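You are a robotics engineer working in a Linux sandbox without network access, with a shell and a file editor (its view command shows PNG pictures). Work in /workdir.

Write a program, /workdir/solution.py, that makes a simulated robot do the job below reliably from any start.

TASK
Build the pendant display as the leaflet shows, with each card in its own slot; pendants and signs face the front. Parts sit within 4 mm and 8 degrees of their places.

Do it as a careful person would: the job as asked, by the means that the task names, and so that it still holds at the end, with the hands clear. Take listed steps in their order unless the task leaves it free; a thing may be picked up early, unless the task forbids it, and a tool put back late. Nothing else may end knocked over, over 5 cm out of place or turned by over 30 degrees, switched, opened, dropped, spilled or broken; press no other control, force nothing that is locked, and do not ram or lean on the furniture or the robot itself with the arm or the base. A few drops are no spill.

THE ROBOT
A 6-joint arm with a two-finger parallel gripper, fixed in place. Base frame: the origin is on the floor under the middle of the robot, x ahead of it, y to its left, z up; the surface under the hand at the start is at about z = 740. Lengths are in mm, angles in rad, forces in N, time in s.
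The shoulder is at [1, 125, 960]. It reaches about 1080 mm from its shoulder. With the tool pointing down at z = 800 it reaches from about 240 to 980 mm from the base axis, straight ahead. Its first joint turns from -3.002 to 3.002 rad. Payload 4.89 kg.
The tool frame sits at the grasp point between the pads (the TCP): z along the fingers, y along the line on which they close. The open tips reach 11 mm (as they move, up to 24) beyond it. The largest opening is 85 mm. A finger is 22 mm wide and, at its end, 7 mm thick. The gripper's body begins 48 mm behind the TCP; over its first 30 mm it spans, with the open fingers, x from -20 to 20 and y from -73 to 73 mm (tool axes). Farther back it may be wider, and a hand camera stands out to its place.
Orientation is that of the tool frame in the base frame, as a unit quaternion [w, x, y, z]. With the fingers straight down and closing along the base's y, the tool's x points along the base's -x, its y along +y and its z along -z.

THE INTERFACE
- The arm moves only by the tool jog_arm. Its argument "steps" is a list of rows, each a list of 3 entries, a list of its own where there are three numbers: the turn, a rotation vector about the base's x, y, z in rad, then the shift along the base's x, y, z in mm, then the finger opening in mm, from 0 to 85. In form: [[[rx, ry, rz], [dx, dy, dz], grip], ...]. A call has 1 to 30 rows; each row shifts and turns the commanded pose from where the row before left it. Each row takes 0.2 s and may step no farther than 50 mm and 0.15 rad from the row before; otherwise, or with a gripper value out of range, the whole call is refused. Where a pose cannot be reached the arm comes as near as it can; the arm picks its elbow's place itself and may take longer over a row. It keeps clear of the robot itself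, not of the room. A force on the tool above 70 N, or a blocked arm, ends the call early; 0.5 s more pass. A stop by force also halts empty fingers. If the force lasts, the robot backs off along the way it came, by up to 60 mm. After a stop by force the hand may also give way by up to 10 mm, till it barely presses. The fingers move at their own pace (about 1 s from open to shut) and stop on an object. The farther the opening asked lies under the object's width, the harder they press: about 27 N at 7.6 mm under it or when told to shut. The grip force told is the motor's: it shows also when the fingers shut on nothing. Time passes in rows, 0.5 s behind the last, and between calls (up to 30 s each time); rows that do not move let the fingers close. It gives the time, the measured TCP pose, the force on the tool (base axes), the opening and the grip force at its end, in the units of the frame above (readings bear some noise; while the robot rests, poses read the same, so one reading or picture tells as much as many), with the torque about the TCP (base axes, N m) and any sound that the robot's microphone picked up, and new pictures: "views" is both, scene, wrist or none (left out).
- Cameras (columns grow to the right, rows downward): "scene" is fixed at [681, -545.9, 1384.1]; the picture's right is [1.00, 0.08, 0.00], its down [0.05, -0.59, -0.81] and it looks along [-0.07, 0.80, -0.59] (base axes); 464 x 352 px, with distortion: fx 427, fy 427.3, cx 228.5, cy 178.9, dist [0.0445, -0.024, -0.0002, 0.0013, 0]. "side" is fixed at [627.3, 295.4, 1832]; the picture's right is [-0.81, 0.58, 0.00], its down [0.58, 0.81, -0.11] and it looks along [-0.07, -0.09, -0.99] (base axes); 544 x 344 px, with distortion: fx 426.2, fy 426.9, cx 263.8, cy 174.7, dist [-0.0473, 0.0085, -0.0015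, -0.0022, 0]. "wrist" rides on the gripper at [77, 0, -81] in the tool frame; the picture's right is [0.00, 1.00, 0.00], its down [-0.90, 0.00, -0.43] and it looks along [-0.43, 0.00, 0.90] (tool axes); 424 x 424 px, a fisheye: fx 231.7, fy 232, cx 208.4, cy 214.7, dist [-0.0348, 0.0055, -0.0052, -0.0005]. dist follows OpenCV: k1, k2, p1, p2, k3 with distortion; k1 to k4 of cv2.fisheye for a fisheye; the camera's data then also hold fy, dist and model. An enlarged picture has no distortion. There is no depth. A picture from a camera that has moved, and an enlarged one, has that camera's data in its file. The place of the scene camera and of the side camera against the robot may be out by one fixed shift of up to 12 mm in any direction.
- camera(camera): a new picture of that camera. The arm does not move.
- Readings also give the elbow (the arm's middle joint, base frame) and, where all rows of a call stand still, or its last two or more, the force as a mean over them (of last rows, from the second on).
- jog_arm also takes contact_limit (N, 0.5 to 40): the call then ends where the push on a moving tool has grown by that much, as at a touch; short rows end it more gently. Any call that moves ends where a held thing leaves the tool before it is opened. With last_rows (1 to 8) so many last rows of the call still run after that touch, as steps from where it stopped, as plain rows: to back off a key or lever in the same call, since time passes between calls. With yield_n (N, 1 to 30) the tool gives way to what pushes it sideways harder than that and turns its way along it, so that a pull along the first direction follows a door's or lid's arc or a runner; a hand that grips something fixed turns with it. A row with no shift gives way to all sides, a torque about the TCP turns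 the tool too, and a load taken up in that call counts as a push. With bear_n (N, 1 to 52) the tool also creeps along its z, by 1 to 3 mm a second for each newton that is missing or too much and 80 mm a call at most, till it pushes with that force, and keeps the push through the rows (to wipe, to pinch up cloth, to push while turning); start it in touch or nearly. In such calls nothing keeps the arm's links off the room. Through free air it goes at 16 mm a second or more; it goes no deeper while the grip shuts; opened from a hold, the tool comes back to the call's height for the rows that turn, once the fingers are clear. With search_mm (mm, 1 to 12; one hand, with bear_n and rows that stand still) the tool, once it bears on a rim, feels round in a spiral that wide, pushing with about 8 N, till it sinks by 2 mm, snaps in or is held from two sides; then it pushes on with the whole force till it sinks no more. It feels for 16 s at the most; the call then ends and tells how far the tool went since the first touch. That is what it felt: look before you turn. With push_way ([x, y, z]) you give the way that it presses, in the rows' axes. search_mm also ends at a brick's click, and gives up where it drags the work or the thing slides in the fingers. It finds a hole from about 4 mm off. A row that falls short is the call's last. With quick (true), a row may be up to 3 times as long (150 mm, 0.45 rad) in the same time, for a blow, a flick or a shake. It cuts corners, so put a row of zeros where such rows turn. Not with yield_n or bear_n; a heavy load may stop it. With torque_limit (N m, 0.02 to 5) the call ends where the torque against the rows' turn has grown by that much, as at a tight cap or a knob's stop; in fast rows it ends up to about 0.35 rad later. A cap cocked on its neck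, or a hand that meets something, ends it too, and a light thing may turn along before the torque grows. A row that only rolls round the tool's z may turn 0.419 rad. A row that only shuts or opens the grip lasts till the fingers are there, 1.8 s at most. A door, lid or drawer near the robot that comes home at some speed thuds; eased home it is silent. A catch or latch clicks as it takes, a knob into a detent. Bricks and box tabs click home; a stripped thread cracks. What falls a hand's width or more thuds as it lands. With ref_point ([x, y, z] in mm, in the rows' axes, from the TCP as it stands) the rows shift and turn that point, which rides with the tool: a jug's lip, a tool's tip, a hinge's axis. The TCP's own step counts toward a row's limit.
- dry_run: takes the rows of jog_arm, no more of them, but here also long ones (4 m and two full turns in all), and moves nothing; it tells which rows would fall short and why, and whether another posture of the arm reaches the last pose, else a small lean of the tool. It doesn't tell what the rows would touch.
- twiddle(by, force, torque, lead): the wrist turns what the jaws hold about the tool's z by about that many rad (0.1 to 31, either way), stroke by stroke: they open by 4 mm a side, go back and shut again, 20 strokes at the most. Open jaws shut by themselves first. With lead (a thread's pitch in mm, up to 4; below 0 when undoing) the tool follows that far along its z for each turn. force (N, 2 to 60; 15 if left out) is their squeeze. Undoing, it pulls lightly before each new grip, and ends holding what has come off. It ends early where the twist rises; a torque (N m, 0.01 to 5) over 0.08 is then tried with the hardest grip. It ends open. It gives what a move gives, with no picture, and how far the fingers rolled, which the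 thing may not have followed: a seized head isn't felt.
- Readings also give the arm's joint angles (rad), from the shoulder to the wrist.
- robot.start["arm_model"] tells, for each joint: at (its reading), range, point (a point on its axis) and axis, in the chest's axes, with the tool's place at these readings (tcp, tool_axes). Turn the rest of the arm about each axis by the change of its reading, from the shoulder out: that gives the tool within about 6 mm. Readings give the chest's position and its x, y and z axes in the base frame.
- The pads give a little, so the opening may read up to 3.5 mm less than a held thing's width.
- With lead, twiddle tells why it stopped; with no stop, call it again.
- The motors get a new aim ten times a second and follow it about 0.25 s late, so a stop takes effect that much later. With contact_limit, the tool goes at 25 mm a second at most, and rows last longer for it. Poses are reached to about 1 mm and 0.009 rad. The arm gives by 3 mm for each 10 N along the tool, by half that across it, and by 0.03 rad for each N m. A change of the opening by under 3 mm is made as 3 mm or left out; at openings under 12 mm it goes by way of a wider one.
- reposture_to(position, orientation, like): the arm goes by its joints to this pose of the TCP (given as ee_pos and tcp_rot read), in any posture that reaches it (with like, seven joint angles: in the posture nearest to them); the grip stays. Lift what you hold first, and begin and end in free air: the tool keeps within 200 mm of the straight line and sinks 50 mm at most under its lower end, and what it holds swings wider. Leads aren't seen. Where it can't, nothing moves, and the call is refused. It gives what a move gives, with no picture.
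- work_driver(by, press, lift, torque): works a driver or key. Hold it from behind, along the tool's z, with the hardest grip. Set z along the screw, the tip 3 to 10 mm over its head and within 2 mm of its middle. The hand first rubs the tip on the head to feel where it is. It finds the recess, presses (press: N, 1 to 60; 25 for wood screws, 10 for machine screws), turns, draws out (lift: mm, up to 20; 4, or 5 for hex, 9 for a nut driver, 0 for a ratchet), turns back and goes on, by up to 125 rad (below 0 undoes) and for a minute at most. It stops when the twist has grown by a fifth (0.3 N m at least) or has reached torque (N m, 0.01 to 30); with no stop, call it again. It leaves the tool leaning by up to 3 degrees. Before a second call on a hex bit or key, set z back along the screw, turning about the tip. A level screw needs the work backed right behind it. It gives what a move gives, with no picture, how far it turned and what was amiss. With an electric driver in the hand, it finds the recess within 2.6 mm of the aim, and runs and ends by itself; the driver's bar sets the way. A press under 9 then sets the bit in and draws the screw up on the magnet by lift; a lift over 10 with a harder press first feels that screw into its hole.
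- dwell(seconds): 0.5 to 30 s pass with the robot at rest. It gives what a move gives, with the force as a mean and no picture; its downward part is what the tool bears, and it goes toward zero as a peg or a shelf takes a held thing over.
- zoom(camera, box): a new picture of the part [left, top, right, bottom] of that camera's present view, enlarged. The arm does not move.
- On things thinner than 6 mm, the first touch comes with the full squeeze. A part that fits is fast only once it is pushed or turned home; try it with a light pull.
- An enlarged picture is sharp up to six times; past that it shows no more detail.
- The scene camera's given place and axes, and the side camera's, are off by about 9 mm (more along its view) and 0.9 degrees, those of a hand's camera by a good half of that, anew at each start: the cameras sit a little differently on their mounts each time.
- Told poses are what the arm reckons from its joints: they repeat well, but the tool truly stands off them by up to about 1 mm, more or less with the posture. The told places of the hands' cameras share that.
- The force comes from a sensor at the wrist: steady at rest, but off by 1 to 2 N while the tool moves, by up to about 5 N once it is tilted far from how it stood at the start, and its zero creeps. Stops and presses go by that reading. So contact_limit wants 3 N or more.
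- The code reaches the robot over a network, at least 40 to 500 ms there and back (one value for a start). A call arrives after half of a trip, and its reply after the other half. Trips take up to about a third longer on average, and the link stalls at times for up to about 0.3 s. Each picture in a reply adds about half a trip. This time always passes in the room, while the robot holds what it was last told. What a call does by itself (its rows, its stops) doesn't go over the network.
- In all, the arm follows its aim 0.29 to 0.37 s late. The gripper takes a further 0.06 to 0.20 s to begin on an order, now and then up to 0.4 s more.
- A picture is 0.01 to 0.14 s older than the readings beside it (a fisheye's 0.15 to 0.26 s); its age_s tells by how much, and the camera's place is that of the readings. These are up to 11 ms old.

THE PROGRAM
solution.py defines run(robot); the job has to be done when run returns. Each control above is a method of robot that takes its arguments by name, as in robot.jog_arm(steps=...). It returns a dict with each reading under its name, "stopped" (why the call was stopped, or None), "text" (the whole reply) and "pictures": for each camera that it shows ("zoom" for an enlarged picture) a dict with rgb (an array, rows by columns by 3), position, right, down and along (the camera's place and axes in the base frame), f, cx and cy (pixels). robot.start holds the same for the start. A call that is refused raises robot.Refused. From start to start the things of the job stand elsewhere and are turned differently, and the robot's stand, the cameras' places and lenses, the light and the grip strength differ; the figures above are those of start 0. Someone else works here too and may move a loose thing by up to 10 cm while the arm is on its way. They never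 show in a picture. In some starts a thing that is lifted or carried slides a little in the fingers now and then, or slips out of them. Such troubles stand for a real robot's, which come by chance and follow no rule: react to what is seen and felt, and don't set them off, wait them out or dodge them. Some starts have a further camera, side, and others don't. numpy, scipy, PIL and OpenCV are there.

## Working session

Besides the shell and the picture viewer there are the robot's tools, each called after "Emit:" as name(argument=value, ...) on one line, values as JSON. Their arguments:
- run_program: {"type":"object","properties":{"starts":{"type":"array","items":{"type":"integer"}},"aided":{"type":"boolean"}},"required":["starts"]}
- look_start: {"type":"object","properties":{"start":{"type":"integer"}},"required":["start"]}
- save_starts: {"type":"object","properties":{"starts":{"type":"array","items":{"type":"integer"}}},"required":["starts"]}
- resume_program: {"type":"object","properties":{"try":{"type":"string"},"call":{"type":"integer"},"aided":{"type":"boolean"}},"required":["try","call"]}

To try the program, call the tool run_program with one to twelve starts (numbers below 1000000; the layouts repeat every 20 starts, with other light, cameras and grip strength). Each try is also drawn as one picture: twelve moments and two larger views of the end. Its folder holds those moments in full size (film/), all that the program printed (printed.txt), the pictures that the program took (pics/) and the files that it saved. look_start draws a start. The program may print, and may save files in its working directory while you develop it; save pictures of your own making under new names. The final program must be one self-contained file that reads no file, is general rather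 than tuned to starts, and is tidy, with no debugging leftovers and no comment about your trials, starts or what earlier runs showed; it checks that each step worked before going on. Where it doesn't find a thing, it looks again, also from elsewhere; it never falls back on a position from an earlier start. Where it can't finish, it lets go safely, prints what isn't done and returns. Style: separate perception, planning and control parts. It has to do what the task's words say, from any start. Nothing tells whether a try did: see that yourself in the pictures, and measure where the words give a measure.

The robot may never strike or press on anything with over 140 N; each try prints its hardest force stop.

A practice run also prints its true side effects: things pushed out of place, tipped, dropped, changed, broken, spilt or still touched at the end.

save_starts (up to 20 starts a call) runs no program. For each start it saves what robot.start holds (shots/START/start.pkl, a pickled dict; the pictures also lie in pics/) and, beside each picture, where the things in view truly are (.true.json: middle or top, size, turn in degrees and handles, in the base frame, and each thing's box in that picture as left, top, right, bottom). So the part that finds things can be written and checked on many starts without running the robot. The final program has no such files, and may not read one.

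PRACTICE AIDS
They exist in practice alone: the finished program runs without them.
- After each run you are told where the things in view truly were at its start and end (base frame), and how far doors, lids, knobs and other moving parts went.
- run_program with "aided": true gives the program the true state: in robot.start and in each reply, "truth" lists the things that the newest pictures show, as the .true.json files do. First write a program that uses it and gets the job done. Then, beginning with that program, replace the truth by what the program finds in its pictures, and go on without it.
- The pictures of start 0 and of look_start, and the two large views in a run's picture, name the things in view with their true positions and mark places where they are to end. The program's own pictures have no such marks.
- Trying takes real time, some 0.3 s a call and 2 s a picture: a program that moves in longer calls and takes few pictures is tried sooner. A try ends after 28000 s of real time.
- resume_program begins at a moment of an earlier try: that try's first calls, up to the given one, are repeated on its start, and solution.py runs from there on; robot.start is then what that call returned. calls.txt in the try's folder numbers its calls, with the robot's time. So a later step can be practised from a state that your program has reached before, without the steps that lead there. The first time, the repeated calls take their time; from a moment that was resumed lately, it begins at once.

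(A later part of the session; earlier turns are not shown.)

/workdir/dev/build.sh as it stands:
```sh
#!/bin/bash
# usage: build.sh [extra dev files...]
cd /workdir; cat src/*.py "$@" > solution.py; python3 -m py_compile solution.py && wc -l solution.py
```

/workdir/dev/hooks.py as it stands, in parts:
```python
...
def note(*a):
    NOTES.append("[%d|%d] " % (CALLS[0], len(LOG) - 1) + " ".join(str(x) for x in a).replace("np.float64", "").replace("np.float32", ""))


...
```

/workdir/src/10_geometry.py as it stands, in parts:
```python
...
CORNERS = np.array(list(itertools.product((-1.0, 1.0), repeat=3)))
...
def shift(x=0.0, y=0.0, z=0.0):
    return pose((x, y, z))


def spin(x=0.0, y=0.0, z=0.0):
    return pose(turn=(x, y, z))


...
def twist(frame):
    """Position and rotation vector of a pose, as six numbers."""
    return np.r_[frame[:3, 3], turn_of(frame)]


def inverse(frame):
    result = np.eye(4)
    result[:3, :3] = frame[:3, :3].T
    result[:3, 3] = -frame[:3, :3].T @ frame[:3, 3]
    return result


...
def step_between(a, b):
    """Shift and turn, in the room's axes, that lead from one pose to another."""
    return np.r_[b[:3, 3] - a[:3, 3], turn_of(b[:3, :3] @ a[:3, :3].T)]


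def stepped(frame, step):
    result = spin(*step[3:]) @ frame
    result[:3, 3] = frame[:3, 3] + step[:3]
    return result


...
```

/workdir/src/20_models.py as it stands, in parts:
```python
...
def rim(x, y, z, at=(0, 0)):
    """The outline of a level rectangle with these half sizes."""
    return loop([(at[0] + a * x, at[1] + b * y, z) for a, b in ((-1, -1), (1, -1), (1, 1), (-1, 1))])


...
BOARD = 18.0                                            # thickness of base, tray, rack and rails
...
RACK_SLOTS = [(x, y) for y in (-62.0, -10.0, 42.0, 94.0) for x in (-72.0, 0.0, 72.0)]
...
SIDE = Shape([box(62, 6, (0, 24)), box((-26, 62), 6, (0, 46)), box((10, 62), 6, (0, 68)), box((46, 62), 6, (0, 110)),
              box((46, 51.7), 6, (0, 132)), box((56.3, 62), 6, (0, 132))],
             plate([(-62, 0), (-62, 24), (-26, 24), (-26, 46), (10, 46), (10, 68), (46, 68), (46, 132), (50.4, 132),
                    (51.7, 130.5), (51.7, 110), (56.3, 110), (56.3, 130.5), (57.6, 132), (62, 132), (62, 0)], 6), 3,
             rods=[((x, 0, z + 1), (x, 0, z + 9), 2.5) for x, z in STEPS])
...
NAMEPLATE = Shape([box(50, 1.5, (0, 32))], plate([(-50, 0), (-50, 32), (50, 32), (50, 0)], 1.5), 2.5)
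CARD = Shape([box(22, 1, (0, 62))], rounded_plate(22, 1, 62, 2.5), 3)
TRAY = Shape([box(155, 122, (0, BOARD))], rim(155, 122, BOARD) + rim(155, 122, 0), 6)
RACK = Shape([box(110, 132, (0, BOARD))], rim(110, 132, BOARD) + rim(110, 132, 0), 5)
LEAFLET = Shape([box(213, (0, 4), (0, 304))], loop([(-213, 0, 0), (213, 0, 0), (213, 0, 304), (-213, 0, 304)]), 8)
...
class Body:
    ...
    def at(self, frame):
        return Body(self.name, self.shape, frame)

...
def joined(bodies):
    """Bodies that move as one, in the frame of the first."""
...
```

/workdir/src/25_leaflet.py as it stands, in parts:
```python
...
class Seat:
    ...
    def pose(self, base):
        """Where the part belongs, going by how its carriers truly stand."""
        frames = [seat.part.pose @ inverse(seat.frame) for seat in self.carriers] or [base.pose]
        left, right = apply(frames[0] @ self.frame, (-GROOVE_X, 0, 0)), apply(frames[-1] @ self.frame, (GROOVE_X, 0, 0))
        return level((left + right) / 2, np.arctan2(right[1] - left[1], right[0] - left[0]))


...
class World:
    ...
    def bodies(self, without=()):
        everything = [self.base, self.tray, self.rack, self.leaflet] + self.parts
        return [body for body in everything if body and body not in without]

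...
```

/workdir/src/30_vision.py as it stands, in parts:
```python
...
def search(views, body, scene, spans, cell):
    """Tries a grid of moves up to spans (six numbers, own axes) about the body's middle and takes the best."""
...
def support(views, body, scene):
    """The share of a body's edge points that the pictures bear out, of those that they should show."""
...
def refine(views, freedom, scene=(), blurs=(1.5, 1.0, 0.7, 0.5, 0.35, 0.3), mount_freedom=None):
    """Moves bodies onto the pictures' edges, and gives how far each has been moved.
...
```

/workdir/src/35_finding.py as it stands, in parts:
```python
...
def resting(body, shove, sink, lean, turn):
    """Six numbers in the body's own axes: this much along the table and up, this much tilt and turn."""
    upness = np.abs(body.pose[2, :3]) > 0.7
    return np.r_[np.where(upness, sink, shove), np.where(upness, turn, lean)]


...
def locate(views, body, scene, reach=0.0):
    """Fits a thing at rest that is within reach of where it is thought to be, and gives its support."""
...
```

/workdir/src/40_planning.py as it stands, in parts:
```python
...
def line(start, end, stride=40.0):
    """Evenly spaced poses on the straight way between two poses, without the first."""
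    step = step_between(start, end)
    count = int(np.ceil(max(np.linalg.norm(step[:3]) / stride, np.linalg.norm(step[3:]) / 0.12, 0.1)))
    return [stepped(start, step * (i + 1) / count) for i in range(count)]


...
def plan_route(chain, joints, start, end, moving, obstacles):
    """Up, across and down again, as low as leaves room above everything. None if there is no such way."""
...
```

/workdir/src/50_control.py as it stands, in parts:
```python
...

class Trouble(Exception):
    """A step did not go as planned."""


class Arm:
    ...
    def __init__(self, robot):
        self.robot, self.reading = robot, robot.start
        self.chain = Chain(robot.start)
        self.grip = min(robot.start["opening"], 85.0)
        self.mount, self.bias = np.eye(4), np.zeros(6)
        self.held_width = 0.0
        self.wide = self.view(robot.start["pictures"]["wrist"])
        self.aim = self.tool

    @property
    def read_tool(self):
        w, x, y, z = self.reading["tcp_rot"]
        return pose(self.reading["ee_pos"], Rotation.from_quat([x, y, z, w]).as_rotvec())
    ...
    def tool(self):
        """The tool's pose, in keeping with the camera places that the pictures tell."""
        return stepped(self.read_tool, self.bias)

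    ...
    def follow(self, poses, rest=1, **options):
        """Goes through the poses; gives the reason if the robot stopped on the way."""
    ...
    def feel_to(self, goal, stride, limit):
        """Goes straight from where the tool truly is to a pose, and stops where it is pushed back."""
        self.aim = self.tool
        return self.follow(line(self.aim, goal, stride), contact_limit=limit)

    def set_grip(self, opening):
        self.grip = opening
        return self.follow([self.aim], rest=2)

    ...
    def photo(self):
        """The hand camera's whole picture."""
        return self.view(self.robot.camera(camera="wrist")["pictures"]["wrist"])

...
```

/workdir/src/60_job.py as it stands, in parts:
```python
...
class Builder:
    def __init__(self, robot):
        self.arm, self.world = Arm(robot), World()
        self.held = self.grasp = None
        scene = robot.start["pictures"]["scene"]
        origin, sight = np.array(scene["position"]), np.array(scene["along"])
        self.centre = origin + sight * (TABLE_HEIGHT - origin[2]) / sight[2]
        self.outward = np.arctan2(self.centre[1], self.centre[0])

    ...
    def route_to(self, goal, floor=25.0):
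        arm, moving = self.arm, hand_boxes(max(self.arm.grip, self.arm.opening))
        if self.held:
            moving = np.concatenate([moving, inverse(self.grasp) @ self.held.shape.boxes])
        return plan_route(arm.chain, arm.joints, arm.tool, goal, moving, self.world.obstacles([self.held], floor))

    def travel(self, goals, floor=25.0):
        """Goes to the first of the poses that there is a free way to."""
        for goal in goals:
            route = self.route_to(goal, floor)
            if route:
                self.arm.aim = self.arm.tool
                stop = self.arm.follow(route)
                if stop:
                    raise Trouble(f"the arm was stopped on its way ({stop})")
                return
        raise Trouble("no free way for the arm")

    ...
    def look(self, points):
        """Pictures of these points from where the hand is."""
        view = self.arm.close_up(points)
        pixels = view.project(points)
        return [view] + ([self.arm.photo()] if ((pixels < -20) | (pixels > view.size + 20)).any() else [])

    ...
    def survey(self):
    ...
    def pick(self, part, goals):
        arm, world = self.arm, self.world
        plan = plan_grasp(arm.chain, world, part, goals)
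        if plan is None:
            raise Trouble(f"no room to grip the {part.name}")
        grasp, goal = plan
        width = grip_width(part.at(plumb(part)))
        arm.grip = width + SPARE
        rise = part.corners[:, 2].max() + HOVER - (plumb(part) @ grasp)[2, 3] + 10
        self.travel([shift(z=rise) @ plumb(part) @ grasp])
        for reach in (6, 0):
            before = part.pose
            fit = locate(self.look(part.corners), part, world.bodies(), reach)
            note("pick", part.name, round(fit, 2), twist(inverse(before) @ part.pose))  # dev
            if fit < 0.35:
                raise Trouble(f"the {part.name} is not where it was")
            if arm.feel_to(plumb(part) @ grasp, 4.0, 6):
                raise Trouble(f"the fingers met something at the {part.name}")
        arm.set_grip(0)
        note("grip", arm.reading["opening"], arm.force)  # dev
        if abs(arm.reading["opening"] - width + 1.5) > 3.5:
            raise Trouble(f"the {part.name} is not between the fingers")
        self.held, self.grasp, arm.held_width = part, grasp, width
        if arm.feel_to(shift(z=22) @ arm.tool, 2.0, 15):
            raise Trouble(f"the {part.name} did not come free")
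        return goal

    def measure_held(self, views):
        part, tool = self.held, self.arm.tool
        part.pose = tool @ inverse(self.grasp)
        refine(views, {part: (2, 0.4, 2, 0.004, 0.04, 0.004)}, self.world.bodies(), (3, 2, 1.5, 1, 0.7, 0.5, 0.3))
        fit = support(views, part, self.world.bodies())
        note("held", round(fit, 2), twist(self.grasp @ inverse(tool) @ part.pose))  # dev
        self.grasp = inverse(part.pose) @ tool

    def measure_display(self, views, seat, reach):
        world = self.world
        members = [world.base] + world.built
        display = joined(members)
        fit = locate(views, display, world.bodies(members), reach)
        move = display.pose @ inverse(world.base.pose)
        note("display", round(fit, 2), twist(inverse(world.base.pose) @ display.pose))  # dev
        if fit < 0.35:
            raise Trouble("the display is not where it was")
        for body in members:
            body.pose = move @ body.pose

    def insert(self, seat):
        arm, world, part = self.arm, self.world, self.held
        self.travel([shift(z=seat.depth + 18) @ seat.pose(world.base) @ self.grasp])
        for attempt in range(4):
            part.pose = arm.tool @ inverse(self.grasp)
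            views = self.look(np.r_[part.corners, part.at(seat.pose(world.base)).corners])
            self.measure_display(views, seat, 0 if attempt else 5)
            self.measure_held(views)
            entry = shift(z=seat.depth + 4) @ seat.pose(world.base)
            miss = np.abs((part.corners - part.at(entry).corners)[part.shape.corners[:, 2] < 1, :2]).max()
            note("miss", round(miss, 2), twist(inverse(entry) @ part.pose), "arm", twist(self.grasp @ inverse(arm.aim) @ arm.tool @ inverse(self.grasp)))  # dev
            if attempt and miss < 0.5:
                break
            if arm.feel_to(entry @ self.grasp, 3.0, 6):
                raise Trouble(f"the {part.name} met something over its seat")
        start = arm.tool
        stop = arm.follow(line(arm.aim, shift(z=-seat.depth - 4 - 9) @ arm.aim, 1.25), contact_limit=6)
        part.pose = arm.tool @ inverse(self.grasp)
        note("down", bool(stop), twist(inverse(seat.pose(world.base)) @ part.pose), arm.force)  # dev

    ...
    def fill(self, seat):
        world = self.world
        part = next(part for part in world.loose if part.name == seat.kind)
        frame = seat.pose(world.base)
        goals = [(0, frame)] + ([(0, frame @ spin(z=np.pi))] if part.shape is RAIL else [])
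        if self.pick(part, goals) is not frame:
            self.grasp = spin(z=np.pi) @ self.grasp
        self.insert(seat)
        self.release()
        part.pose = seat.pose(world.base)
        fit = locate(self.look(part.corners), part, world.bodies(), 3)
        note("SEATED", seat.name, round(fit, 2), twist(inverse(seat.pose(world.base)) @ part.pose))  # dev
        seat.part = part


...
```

```bash
cd /workdir && python3 - <<'E'
s=open('src/20_models.py').read()
s=s.replace("rim(110, 132, BOARD) + rim(110, 132, 0), 5)","rim(110, 132, BOARD) + rim(110, 132, 0), 5,\n             sunk=[e for slot in RACK_SLOTS for e in rim(22.3, 1.4, BOARD - 1.6, slot)])")
open('src/20_models.py','w').write(s)

s=open('src/50_control.py').read()
s=s.replace('''                self.aim = self.tool
                return self.reading["stopped"]
        self.aim = last
        return None
''','''                self.aim = self.stopped_aim(self.aim, last)
                return self.reading["stopped"]
        self.aim = last
        error = step_between(last, self.tool)
        if np.linalg.norm(self.force) < 3:
            self.aim = stepped(last, error - np.clip(error, -PLAY, PLAY))
        return None

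    def stopped_aim(self, start, end):
        """After a touch the robot's aim stays on the line it was following; after other stops it is the tool."""
        if "on the row's line" not in self.reading["stopped"]:
            return self.tool
        way = step_between(start, end)
        return stepped(start, way * (step_between(start, self.tool)[:3] @ way[:3]) / (way[:3] @ way[:3] + 1e-9))
''')
s=s.replace('''        """Goes straight from where the tool truly is to a pose, and stops where it is pushed back."""
        self.aim = self.tool
''','''        """Goes straight to a pose, and stops where the tool is pushed back."""
''')
s=s.replace('''class Trouble(Exception):''','''PLAY = np.array([0.8, 0.8, 0.8, 0.006, 0.006, 0.006])   # how far the arm may rest from its aim


class Trouble(Exception):''')
open('src/50_control.py','w').write(s)

s=open('src/60_job.py').read()
s=s.replace("plan_route(arm.chain, arm.joints, arm.tool, goal","plan_route(arm.chain, arm.joints, arm.aim, goal").replace("                self.arm.aim = self.arm.tool\n","")
s=s.replace('''            fit = locate(self.look(part.corners), part, world.bodies(), reach)
''','''            fit = self.measure_loose(part, reach)
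''')
s=s.replace('''    def measure_held(self, views):''','''    def measure_together(self, views, members, reach):
        """Fits things that stand in one another as one body, and gives its support."""
        group = joined(members)
        fit = locate(views, group, self.world.bodies(members), reach)
        move = group.pose @ inverse(members[0].pose)
        note("group", members[0].name, round(fit, 2), twist(inverse(members[0].pose) @ group.pose))  # dev
        for body in members:
            body.pose = move @ body.pose
        return fit

    def measure_loose(self, part, reach):
        world = self.world
        if part.shape is not CARD:
            return locate(self.look(part.corners), part, world.bodies(), reach)
        views = self.look(part.middle + CORNERS * (45, 45, 30))
        rack = world.rack
        cards = [card for card in world.loose if card.shape is CARD]
        before = rack.pose
        if reach:
            search(views, rack, world.bodies(), resting(rack, reach, 0, 0, 0.02), 1.0)
        refine(views, {rack: resting(rack, 2, 0.3, 0.001, 0.01)}, world.bodies())
        note("rack", round(support(views, rack, world.bodies()), 2), twist(inverse(before) @ rack.pose))  # dev
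        for card in cards:
            card.pose = rack.pose @ inverse(before) @ card.pose
        slot = min((rack.pose @ shift(x, y, 4) for x, y in RACK_SLOTS), key=part.distance_to)
        part.pose = slot
        search(views, part, world.bodies(), np.array([0, 2, 0, 0.07, 0, 0]), 0.5)
        refine(views, {part: (0.1, 0.5, 0.1, 0.03, 0.002, 0.005)}, world.bodies())
        note("lean", twist(inverse(slot) @ part.pose))  # dev
        fit = support(views, part, world.bodies())
        part.pose = slot
        return fit

    def measure_held(self, views):''')
s=s.replace('''        refine(views, {part: (2, 0.4, 2, 0.004, 0.04, 0.004)}, self.world.bodies(), (3, 2, 1.5, 1, 0.7, 0.5, 0.3))
''','''        part.pose = tool @ inverse(self.taken)
        freedom = {CARD: (0.05, 0.3, 0.05, 0.002, 0.001, 0.003), NAMEPLATE: (0.3, 0.3, 0.1, 0.002, 0.002, 0.003),
                   SIDE: (0.5, 0.3, 0.3, 0.002, 0.003, 0.003)}.get(part.shape, (2, 0.4, 1, 0.004, 0.02, 0.004))
        refine(views, {part: freedom}, self.world.bodies())
''').replace('twist(self.grasp @ inverse(tool) @ part.pose))','twist(self.taken @ inverse(tool) @ part.pose))')
s=s.replace("        self.held, self.grasp, arm.held_width = part, grasp, width\n","""        self.held, arm.held_width = part, width
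        self.grasp = self.taken = grasp
""").replace("            self.grasp = spin(z=np.pi) @ self.grasp","            self.grasp = self.taken = spin(z=np.pi) @ self.grasp")
a=s.index("    def measure_display"); b=s.index("    def insert")
s=s[:a]+s[b:]
s=s.replace('''            self.measure_display(views, seat, 0 if attempt else 5)
''','''            if self.measure_together(views, [world.base] + world.built, 0 if attempt else 5) < 0.35:
                raise Trouble("the display is not where it was")
''').replace("self.look(np.r_[part.corners, part.at(seat.pose(world.base)).corners])","self.look(np.r_[part.corners, seat.pose(world.base)[:3, 3] + CORNERS * (40, 40, 10)])")
s=s.replace('''            if attempt and miss < 0.5:
                break
''','''            if attempt and miss < 0.9:
                break
            if attempt:
                arm.aim = stepped(arm.aim, 0.6 * step_between(arm.aim, arm.tool))
''').replace("shift(z=-seat.depth - 4 - 9) @ arm.aim, 1.25)","shift(z=-seat.depth - 4 - 6) @ arm.aim, 1.2)")
s=s.replace('''        fit = locate(self.look(part.corners), part, world.bodies(), 3)
        note("SEATED"''','''        views = self.look(np.r_[part.corners, part.middle + CORNERS * (40, 40, 10)])
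        refine(views, {part: resting(part, 0.4, 0.3, 0.01, 0.005) + (part.shape in (CARD, NAMEPLATE)) * np.array([0, 0, 0, 0.04, 0, 0])}, world.bodies())
        fit = support(views, part, world.bodies())
        note("SEATED"''')
open('src/60_job.py','w').write(s)
E
cat > dev/x1.py <<'E'
def _run(robot):
    b=Builder(robot); b.survey()
    for seat in b.world.seats:
        try: b.fill(seat)
        except Trouble as t:
            note("TROUBLE",seat.name,t,"tool",twist(b.arm.tool)); print("TROUBLE",seat.name,str(t)[:90])
            b.held=None; b.arm.held_width=0; b.arm.set_grip(60); b.arm.photo()
            b.arm.follow(line(b.arm.aim,shift(z=100)@b.arm.aim)); b.arm.photo()
            if 'card' not in seat.name and 'name' not in seat.name: break
            b.world.parts.remove(next(p for p in b.world.loose if p.name==seat.kind))
E
sed -i 's/self.held = self.grasp = None/self.held = self.grasp = self.taken = None/' src/60_job.py; dev/build.sh dev/hooks.py dev/x1.py
```

```text
1439 solution.py
```

Emit:
run_program(starts=[4,3,5,6,7,9], aided=true)

```text
start 4: the program ran to its end; ended at 573 s after 323 calls; force stops 0; side effects: none; picture: runs/010_start4/film.png
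truly, at the start (base frame, mm): display base middle [490.0, 184.0, 749.0], turned -36.0 degrees; stepped side middle [252.0, 291.0, 810.0], turned -45.0 degrees; stepped side middle [359.0, 399.0, 810.0], turned -45.0 degrees; slotted rail middle [195.0, 455.0, 767.0], turned 45.0 degrees; slotted rail middle [232.0, 419.0, 767.0], turned 45.0 degrees; slotted rail middle [269.0, 382.0, 767.0], turned 45.0 degrees; header sign middle [341.0, 310.0, 773.0], turned -135.0 degrees; brass nameplate middle [626.0, -101.0, 773.0], turned -43.0 degrees; round pendant card middle [728.0, 9.0, 775.0], turned -43.0 degrees; bar pendant card middle [711.0, -116.0, 775.0], turned -43.0 degrees; ring pendant card middle [711.0, 96.0, 775.0], turned -43.0 degrees; diamond pendant card middle [693.0, -29.0, 775.0], turned -43.0 degrees; bar pendant card middle [605.0, -18.0, 775.0], turned -43.0 degrees; ring pendant card middle [817.0, -1.0, 775.0], turned -43.0 degrees; diamond pendant card middle [746.0, -78.0, 775.0], turned -43.0 degrees; round pendant card middle [640.0, 20.0, 775.0], turned -43.0 degrees
truly, at the end (base frame, mm): display base middle [490.0, 184.0, 749.0], turned -36.0 degrees; stepped side middle [394.0, 272.0, 814.0], turned -36.0 degrees; stepped side middle [604.0, 119.0, 814.0], turned -36.0 degrees; slotted rail middle [471.0, 159.0, 781.0], turned -36.0 degrees; slotted rail middle [493.0, 188.0, 803.0], turned -36.0 degrees; slotted rail middle [514.0, 217.0, 825.0], turned -36.0 degrees; header sign middle [533.0, 259.0, 843.0], turned -120.0 degrees; brass nameplate middle [626.0, -101.0, 773.0], turned -43.0 degrees; round pendant card middle [395.0, 157.0, 760.0], turned -44.0 degrees; bar pendant card middle [711.0, -116.0, 775.0], turned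 -43.0 degrees; ring pendant card middle [438.0, 86.0, 751.0], turned -36.0 degrees; diamond pendant card middle [428.0, 128.0, 763.0], turned -121.0 degrees; bar pendant card middle [418.0, 238.0, 829.0], turned -36.0 degrees; ring pendant card middle [467.0, 204.0, 829.0], turned -36.0 degrees; diamond pendant card middle [510.0, 171.0, 833.0], turned -37.0 degrees; round pendant card middle [575.0, 123.0, 832.0], turned -28.0 degrees
TROUBLE teal round card the display is not where it was
TROUBLE white round card the display is not where it was
TROUBLE white bar card no room to grip the white bar card
TROUBLE white ring card the display is not where it was
TROUBLE white diamond card the display is not where it was
TROUBLE nameplate no room to grip the nameplate
TROUBLE header the display is not where it was

start 3: the program ran to its end; ended at 770 s after 333 calls; force stops 0; side effects: fd sign is still touched; picture: runs/010_start3/film.png
truly, at the start (base frame, mm): display base middle [572.0, 125.0, 749.0], turned -50.0 degrees; stepped side middle [322.0, 221.0, 810.0], turned -45.0 degrees; stepped side middle [430.0, 328.0, 810.0], turned -45.0 degrees; slotted rail middle [266.0, 385.0, 767.0], turned 45.0 degrees; slotted rail middle [303.0, 348.0, 767.0], turned 45.0 degrees; slotted rail middle [339.0, 311.0, 767.0], turned 45.0 degrees; header sign middle [412.0, 239.0, 773.0], turned -135.0 degrees; brass nameplate middle [684.0, -174.0, 773.0], turned -48.0 degrees; round pendant card middle [794.0, -73.0, 775.0], turned -48.0 degrees; bar pendant card middle [767.0, -196.0, 775.0], turned -48.0 degrees; ring pendant card middle [785.0, 16.0, 775.0], turned -48.0 degrees; diamond pendant card middle [757.0, -108.0, 775.0],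 turned -48.0 degrees; bar pendant card middle [670.0, -89.0, 775.0], turned -48.0 degrees; ring pendant card middle [882.0, -91.0, 775.0], turned -48.0 degrees; diamond pendant card middle [805.0, -161.0, 775.0], turned -48.0 degrees; round pendant card middle [708.0, -55.0, 775.0], turned -48.0 degrees
truly, at the end (base frame, mm): display base middle [624.0, 157.0, 749.0], turned -21.0 degrees; stepped side middle [508.0, 217.0, 814.0], turned -21.0 degrees; stepped side middle [751.0, 126.0, 814.0], turned -21.0 degrees; slotted rail middle [627.0, 162.0, 803.0], turned -21.0 degrees; slotted rail middle [614.0, 129.0, 781.0], turned -21.0 degrees; slotted rail middle [639.0, 195.0, 825.0], turned -21.0 degrees; header sign middle [576.0, 123.0, 810.0], turned -20.0 degrees; brass nameplate middle [583.0, 125.0, 774.0], turned -21.0 degrees; round pendant card middle [417.0, 196.0, 752.0], turned 65.0 degrees; bar pendant card middle [589.0, -55.0, 742.0], turned 38.0 degrees; ring pendant card middle [786.0, 14.0, 775.0], turned -47.0 degrees; diamond pendant card middle [663.0, 126.0, 788.0], turned -21.0 degrees; bar pendant card middle [533.0, 199.0, 830.0], turned -11.0 degrees; ring pendant card middle [599.0, 174.0, 829.0], turned -21.0 degrees; diamond pendant card middle [651.0, 152.0, 828.0], turned -20.0 degrees; round pendant card middle [661.0, -75.0, 759.0], turned -43.0 degrees
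TROUBLE teal diamond card the display is not where it was
TROUBLE teal round card the display is not where it was
TROUBLE white round card the display is not where it was
TROUBLE white bar card the display is not where it was
TROUBLE white ring card the fingers met something at the white ring card
TROUBLE white diamond card the white diamond card met something over its seat
TROUBLE nameplate the display is not where it was
CRASH LinAlgError('Singular matrix')

start 5: the program ran to its end; ended at 598 s after 296 calls; force stops 0; side effects: none; picture: runs/010_start5/film.png
truly, at the start (base frame, mm): display base middle [589.0, 126.0, 749.0], turned 83.0 degrees; stepped side middle [358.0, 256.0, 810.0], turned -45.0 degrees; stepped side middle [465.0, 363.0, 810.0], turned -45.0 degrees; slotted rail middle [301.0, 420.0, 767.0], turned 45.0 degrees; slotted rail middle [338.0, 383.0, 767.0], turned 45.0 degrees; slotted rail middle [375.0, 347.0, 767.0], turned 45.0 degrees; header sign middle [447.0, 274.0, 773.0], turned -135.0 degrees; brass nameplate middle [717.0, -146.0, 773.0], turned -45.0 degrees; round pendant card middle [823.0, -40.0, 775.0], turned -45.0 degrees; bar pendant card middle [801.0, -164.0, 775.0], turned -45.0 degrees; ring pendant card middle [809.0, 48.0, 775.0], turned -45.0 degrees; diamond pendant card middle [787.0, -76.0, 775.0], turned -45.0 degrees; bar pendant card middle [699.0, -62.0, 775.0], turned -45.0 degrees; ring pendant card middle [911.0, -53.0, 775.0], turned -45.0 degrees; diamond pendant card middle [838.0, -127.0, 775.0], turned -45.0 degrees; round pendant card middle [735.0, -26.0, 775.0], turned -45.0 degrees
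truly, at the end (base frame, mm): display base middle [588.0, 126.0, 749.0], turned 83.0 degrees; stepped side middle [558.0, -1.0, 814.0], turned 83.0 degrees; stepped side middle [589.0, 257.0, 814.0], turned 83.0 degrees; slotted rail middle [582.0, 126.0, 803.0], turned 83.0 degrees; slotted rail middle [619.0, 123.0, 781.0], turned 83.0 degrees; slotted rail middle [547.0, 130.0, 825.0], turned 83.0 degrees; header sign middle [447.0, 274.0, 773.0], turned -135.0 degrees; brass nameplate middle [717.0, -146.0, 773.0], turned -45.0 degrees; round pendant card middle [680.0, 51.0, 752.0], turned 68.0 degrees; bar pendant card middle [801.0, -164.0, 775.0], turned -45.0 degrees; ring pendant card middle [809.0, 48.0, 775.0], turned -45.0 degrees; diamond pendant card middle [787.0, -76.0, 775.0], turned -45.0 degrees; bar pendant card middle [574.0, 37.0, 829.0], turned 83.0 degrees; ring pendant card middle [582.0, 96.0, 829.0], turned 83.0 degrees; diamond pendant card middle [584.0, 151.0, 834.0], turned 84.0 degrees; round pendant card middle [672.0, 193.0, 760.0], turned 86.0 degrees
TROUBLE teal ring card the display is not where it was
TROUBLE teal diamond card the display is not where it was
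TROUBLE teal round card the display is not where it was
TROUBLE white round card the display is not where it was
TROUBLE white bar card no room to grip the white bar card
TROUBLE white ring card no room to grip the white ring card
TROUBLE white diamond card no room to grip the white diamond card
TROUBLE nameplate no room to grip the nameplate
TROUBLE header no room to grip the header

start 6: the program ran to its end; ended at 617 s after 309 calls; force stops 0; side effects: none; picture: runs/010_start6/film.png
truly, at the start (base frame, mm): display base middle [629.0, 315.0, 749.0], turned -44.0 degrees; stepped side middle [358.0, 397.0, 810.0], turned -45.0 degrees; stepped side middle [465.0, 505.0, 810.0], turned -45.0 degrees; slotted rail middle [301.0, 562.0, 767.0], turned 45.0 degrees; slotted rail middle [338.0, 525.0, 767.0], turned 45.0 degrees; slotted rail middle [375.0, 488.0, 767.0], turned 45.0 degrees; header sign middle [447.0, 416.0, 773.0], turned -135.0 degrees; brass nameplate middle [730.0, 1.0, 773.0], turned -45.0 degrees; round pendant card middle [836.0, 106.0, 775.0], turned -45.0 degrees; bar pendant card middle [814.0, -18.0, 775.0], turned -45.0 degrees; ring pendant card middle [823.0, 194.0, 775.0], turned -45.0 degrees; diamond pendant card middle [800.0, 70.0, 775.0], turned -45.0 degrees; bar pendant card middle [712.0, 84.0, 775.0], turned -45.0 degrees; ring pendant card middle [924.0, 92.0, 775.0], turned -45.0 degrees; diamond pendant card middle [850.0, 19.0, 775.0], turned -45.0 degrees; round pendant card middle [749.0, 121.0, 775.0], turned -45.0 degrees
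truly, at the end (base frame, mm): display base middle [629.0, 315.0, 749.0], turned -44.0 degrees; stepped side middle [546.0, 417.0, 814.0], turned -44.0 degrees; stepped side middle [732.0, 235.0, 814.0], turned -44.0 degrees; slotted rail middle [632.0, 319.0, 803.0], turned -44.0 degrees; slotted rail middle [607.0, 293.0, 781.0], turned -44.0 degrees; slotted rail middle [657.0, 345.0, 825.0], turned -44.0 degrees; header sign middle [446.0, 416.0, 773.0], turned -135.0 degrees; brass nameplate middle [730.0, 1.0, 773.0], turned -45.0 degrees; round pendant card middle [480.0, 282.0, 742.0], turned -36.0 degrees; bar pendant card middle [532.0, 278.0, 757.0], turned -50.0 degrees; ring pendant card middle [823.0, 194.0, 775.0], turned -45.0 degrees; diamond pendant card middle [800.0, 70.0, 775.0], turned -45.0 degrees; bar pendant card middle [564.0, 386.0, 834.0], turned -44.0 degrees; ring pendant card middle [612.0, 341.0, 829.0], turned -44.0 degrees; diamond pendant card middle [649.0, 302.0, 834.0], turned -44.0 degrees; round pendant card middle [692.0, 259.0, 834.0], turned -44.0 degrees
TROUBLE teal round card the display is not where it was
TROUBLE white round card the display is not where it was
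TROUBLE white bar card the display is not where it was
TROUBLE white ring card no room to grip the white ring card
TROUBLE white diamond card no room to grip the white diamond card
TROUBLE nameplate no room to grip the nameplate
TROUBLE header the arm was stopped on its way (stopped in row 5: the held thing left the tool; the comman

start 7: the program ran to its end; ended at 634 s after 282 calls; force stops 0; side effects: none; picture: runs/010_start7/film.png
truly, at the start (base frame, mm): display base middle [566.0, 321.0, 749.0], turned -44.0 degrees; stepped side middle [322.0, 433.0, 810.0], turned -45.0 degrees; stepped side middle [430.0, 540.0, 810.0], turned -45.0 degrees; slotted rail middle [266.0, 597.0, 767.0], turned 45.0 degrees; slotted rail middle [303.0, 560.0, 767.0], turned 45.0 degrees; slotted rail middle [339.0, 523.0, 767.0], turned 45.0 degrees; header sign middle [412.0, 451.0, 773.0], turned -135.0 degrees; brass nameplate middle [684.0, 47.0, 773.0], turned -48.0 degrees; round pendant card middle [796.0, 146.0, 775.0], turned -48.0 degrees; bar pendant card middle [767.0, 24.0, 775.0], turned -48.0 degrees; ring pendant card middle [788.0, 235.0, 775.0], turned -48.0 degrees; diamond pendant card middle [758.0, 112.0, 775.0], turned -48.0 degrees; bar pendant card middle [671.0, 132.0, 775.0], turned -48.0 degrees; ring pendant card middle [883.0, 128.0, 775.0], turned -48.0 degrees; diamond pendant card middle [805.0, 59.0, 775.0], turned -48.0 degrees; round pendant card middle [709.0, 166.0, 775.0], turned -48.0 degrees
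truly, at the end (base frame, mm): display base middle [567.0, 321.0, 749.0], turned -44.0 degrees; stepped side middle [483.0, 422.0, 814.0], turned -44.0 degrees; stepped side middle [671.0, 241.0, 814.0], turned -44.0 degrees; slotted rail middle [545.0, 298.0, 781.0], turned -44.0 degrees; slotted rail middle [570.0, 324.0, 803.0], turned -44.0 degrees; slotted rail middle [595.0, 350.0, 825.0], turned -44.0 degrees; header sign middle [412.0, 451.0, 773.0], turned -135.0 degrees; brass nameplate middle [684.0, 47.0, 773.0], turned -48.0 degrees; round pendant card middle [796.0, 146.0, 775.0], turned -48.0 degrees; bar pendant card middle [766.0, 24.0, 775.0], turned -48.0 degrees; ring pendant card middle [788.0, 235.0, 775.0], turned -48.0 degrees; diamond pendant card middle [758.0, 112.0, 775.0], turned -48.0 degrees; bar pendant card middle [505.0, 387.0, 829.0], turned -44.0 degrees; ring pendant card middle [547.0, 342.0, 829.0], turned -44.0 degrees; diamond pendant card middle [590.0, 301.0, 829.0], turned -44.0 degrees; round pendant card middle [611.0, 237.0, 799.0], turned -42.0 degrees
TROUBLE teal diamond card the display is not where it was
TROUBLE teal round card the display is not where it was
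TROUBLE white round card no room to grip the white round card
TROUBLE white bar card no room to grip the white bar card
TROUBLE white ring card no room to grip the white ring card
TROUBLE white diamond card no room to grip the white diamond card
TROUBLE nameplate no room to grip the nameplate
TROUBLE header no room to grip the header

start 9: the program ran to its end; ended at 628 s after 302 calls; force stops 0; side effects: none; picture: runs/010_start9/film.png
truly, at the start (base frame, mm): display base middle [479.0, 256.0, 749.0], turned -45.0 degrees; stepped side middle [216.0, 327.0, 810.0], turned -45.0 degrees; stepped side middle [324.0, 434.0, 810.0], turned -45.0 degrees; slotted rail middle [160.0, 491.0, 767.0], turned 45.0 degrees; slotted rail middle [196.0, 454.0, 767.0], turned 45.0 degrees; slotted rail middle [233.0, 417.0, 767.0], turned 45.0 degrees; header sign middle [305.0, 345.0, 773.0], turned -135.0 degrees; brass nameplate middle [573.0, -60.0, 773.0], turned -47.0 degrees; round pendant card middle [682.0, 43.0, 775.0], turned -47.0 degrees; bar pendant card middle [656.0, -80.0, 775.0], turned -47.0 degrees; ring pendant card middle [671.0, 132.0, 775.0], turned -47.0 degrees; diamond pendant card middle [645.0, 8.0, 775.0], turned -47.0 degrees; bar pendant card middle [558.0, 25.0, 775.0], turned -47.0 degrees; ring pendant card middle [770.0, 27.0, 775.0], turned -47.0 degrees; diamond pendant card middle [694.0, -44.0, 775.0], turned -47.0 degrees; round pendant card middle [595.0, 60.0, 775.0], turned -47.0 degrees
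truly, at the end (base frame, mm): display base middle [479.0, 256.0, 749.0], turned -45.0 degrees; stepped side middle [398.0, 359.0, 814.0], turned -45.0 degrees; stepped side middle [582.0, 174.0, 814.0], turned -45.0 degrees; slotted rail middle [483.0, 259.0, 803.0], turned -45.0 degrees; slotted rail middle [458.0, 234.0, 781.0], turned -45.0 degrees; slotted rail middle [508.0, 285.0, 825.0], turned -45.0 degrees; header sign middle [536.0, 296.0, 888.0], turned -40.0 degrees; brass nameplate middle [573.0, -60.0, 773.0], turned -47.0 degrees; round pendant card middle [682.0, 43.0, 775.0], turned -47.0 degrees; bar pendant card middle [656.0, -80.0, 775.0], turned -47.0 degrees; ring pendant card middle [671.0, 132.0, 775.0], turned -47.0 degrees; diamond pendant card middle [468.0, 120.0, 751.0], turned -46.0 degrees; bar pendant card middle [418.0, 320.0, 829.0], turned -45.0 degrees; ring pendant card middle [460.0, 278.0, 829.0], turned -45.0 degrees; diamond pendant card middle [502.0, 236.0, 829.0], turned -45.0 degrees; round pendant card middle [550.0, 191.0, 834.0], turned -45.0 degrees
TROUBLE teal round card the display is not where it was
TROUBLE white round card no room to grip the white round card
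TROUBLE white bar card no room to grip the white bar card
TROUBLE white ring card no room to grip the white ring card
TROUBLE white diamond card the display is not where it was
TROUBLE nameplate no room to grip the nameplate
TROUBLE header the display is not where it was
```

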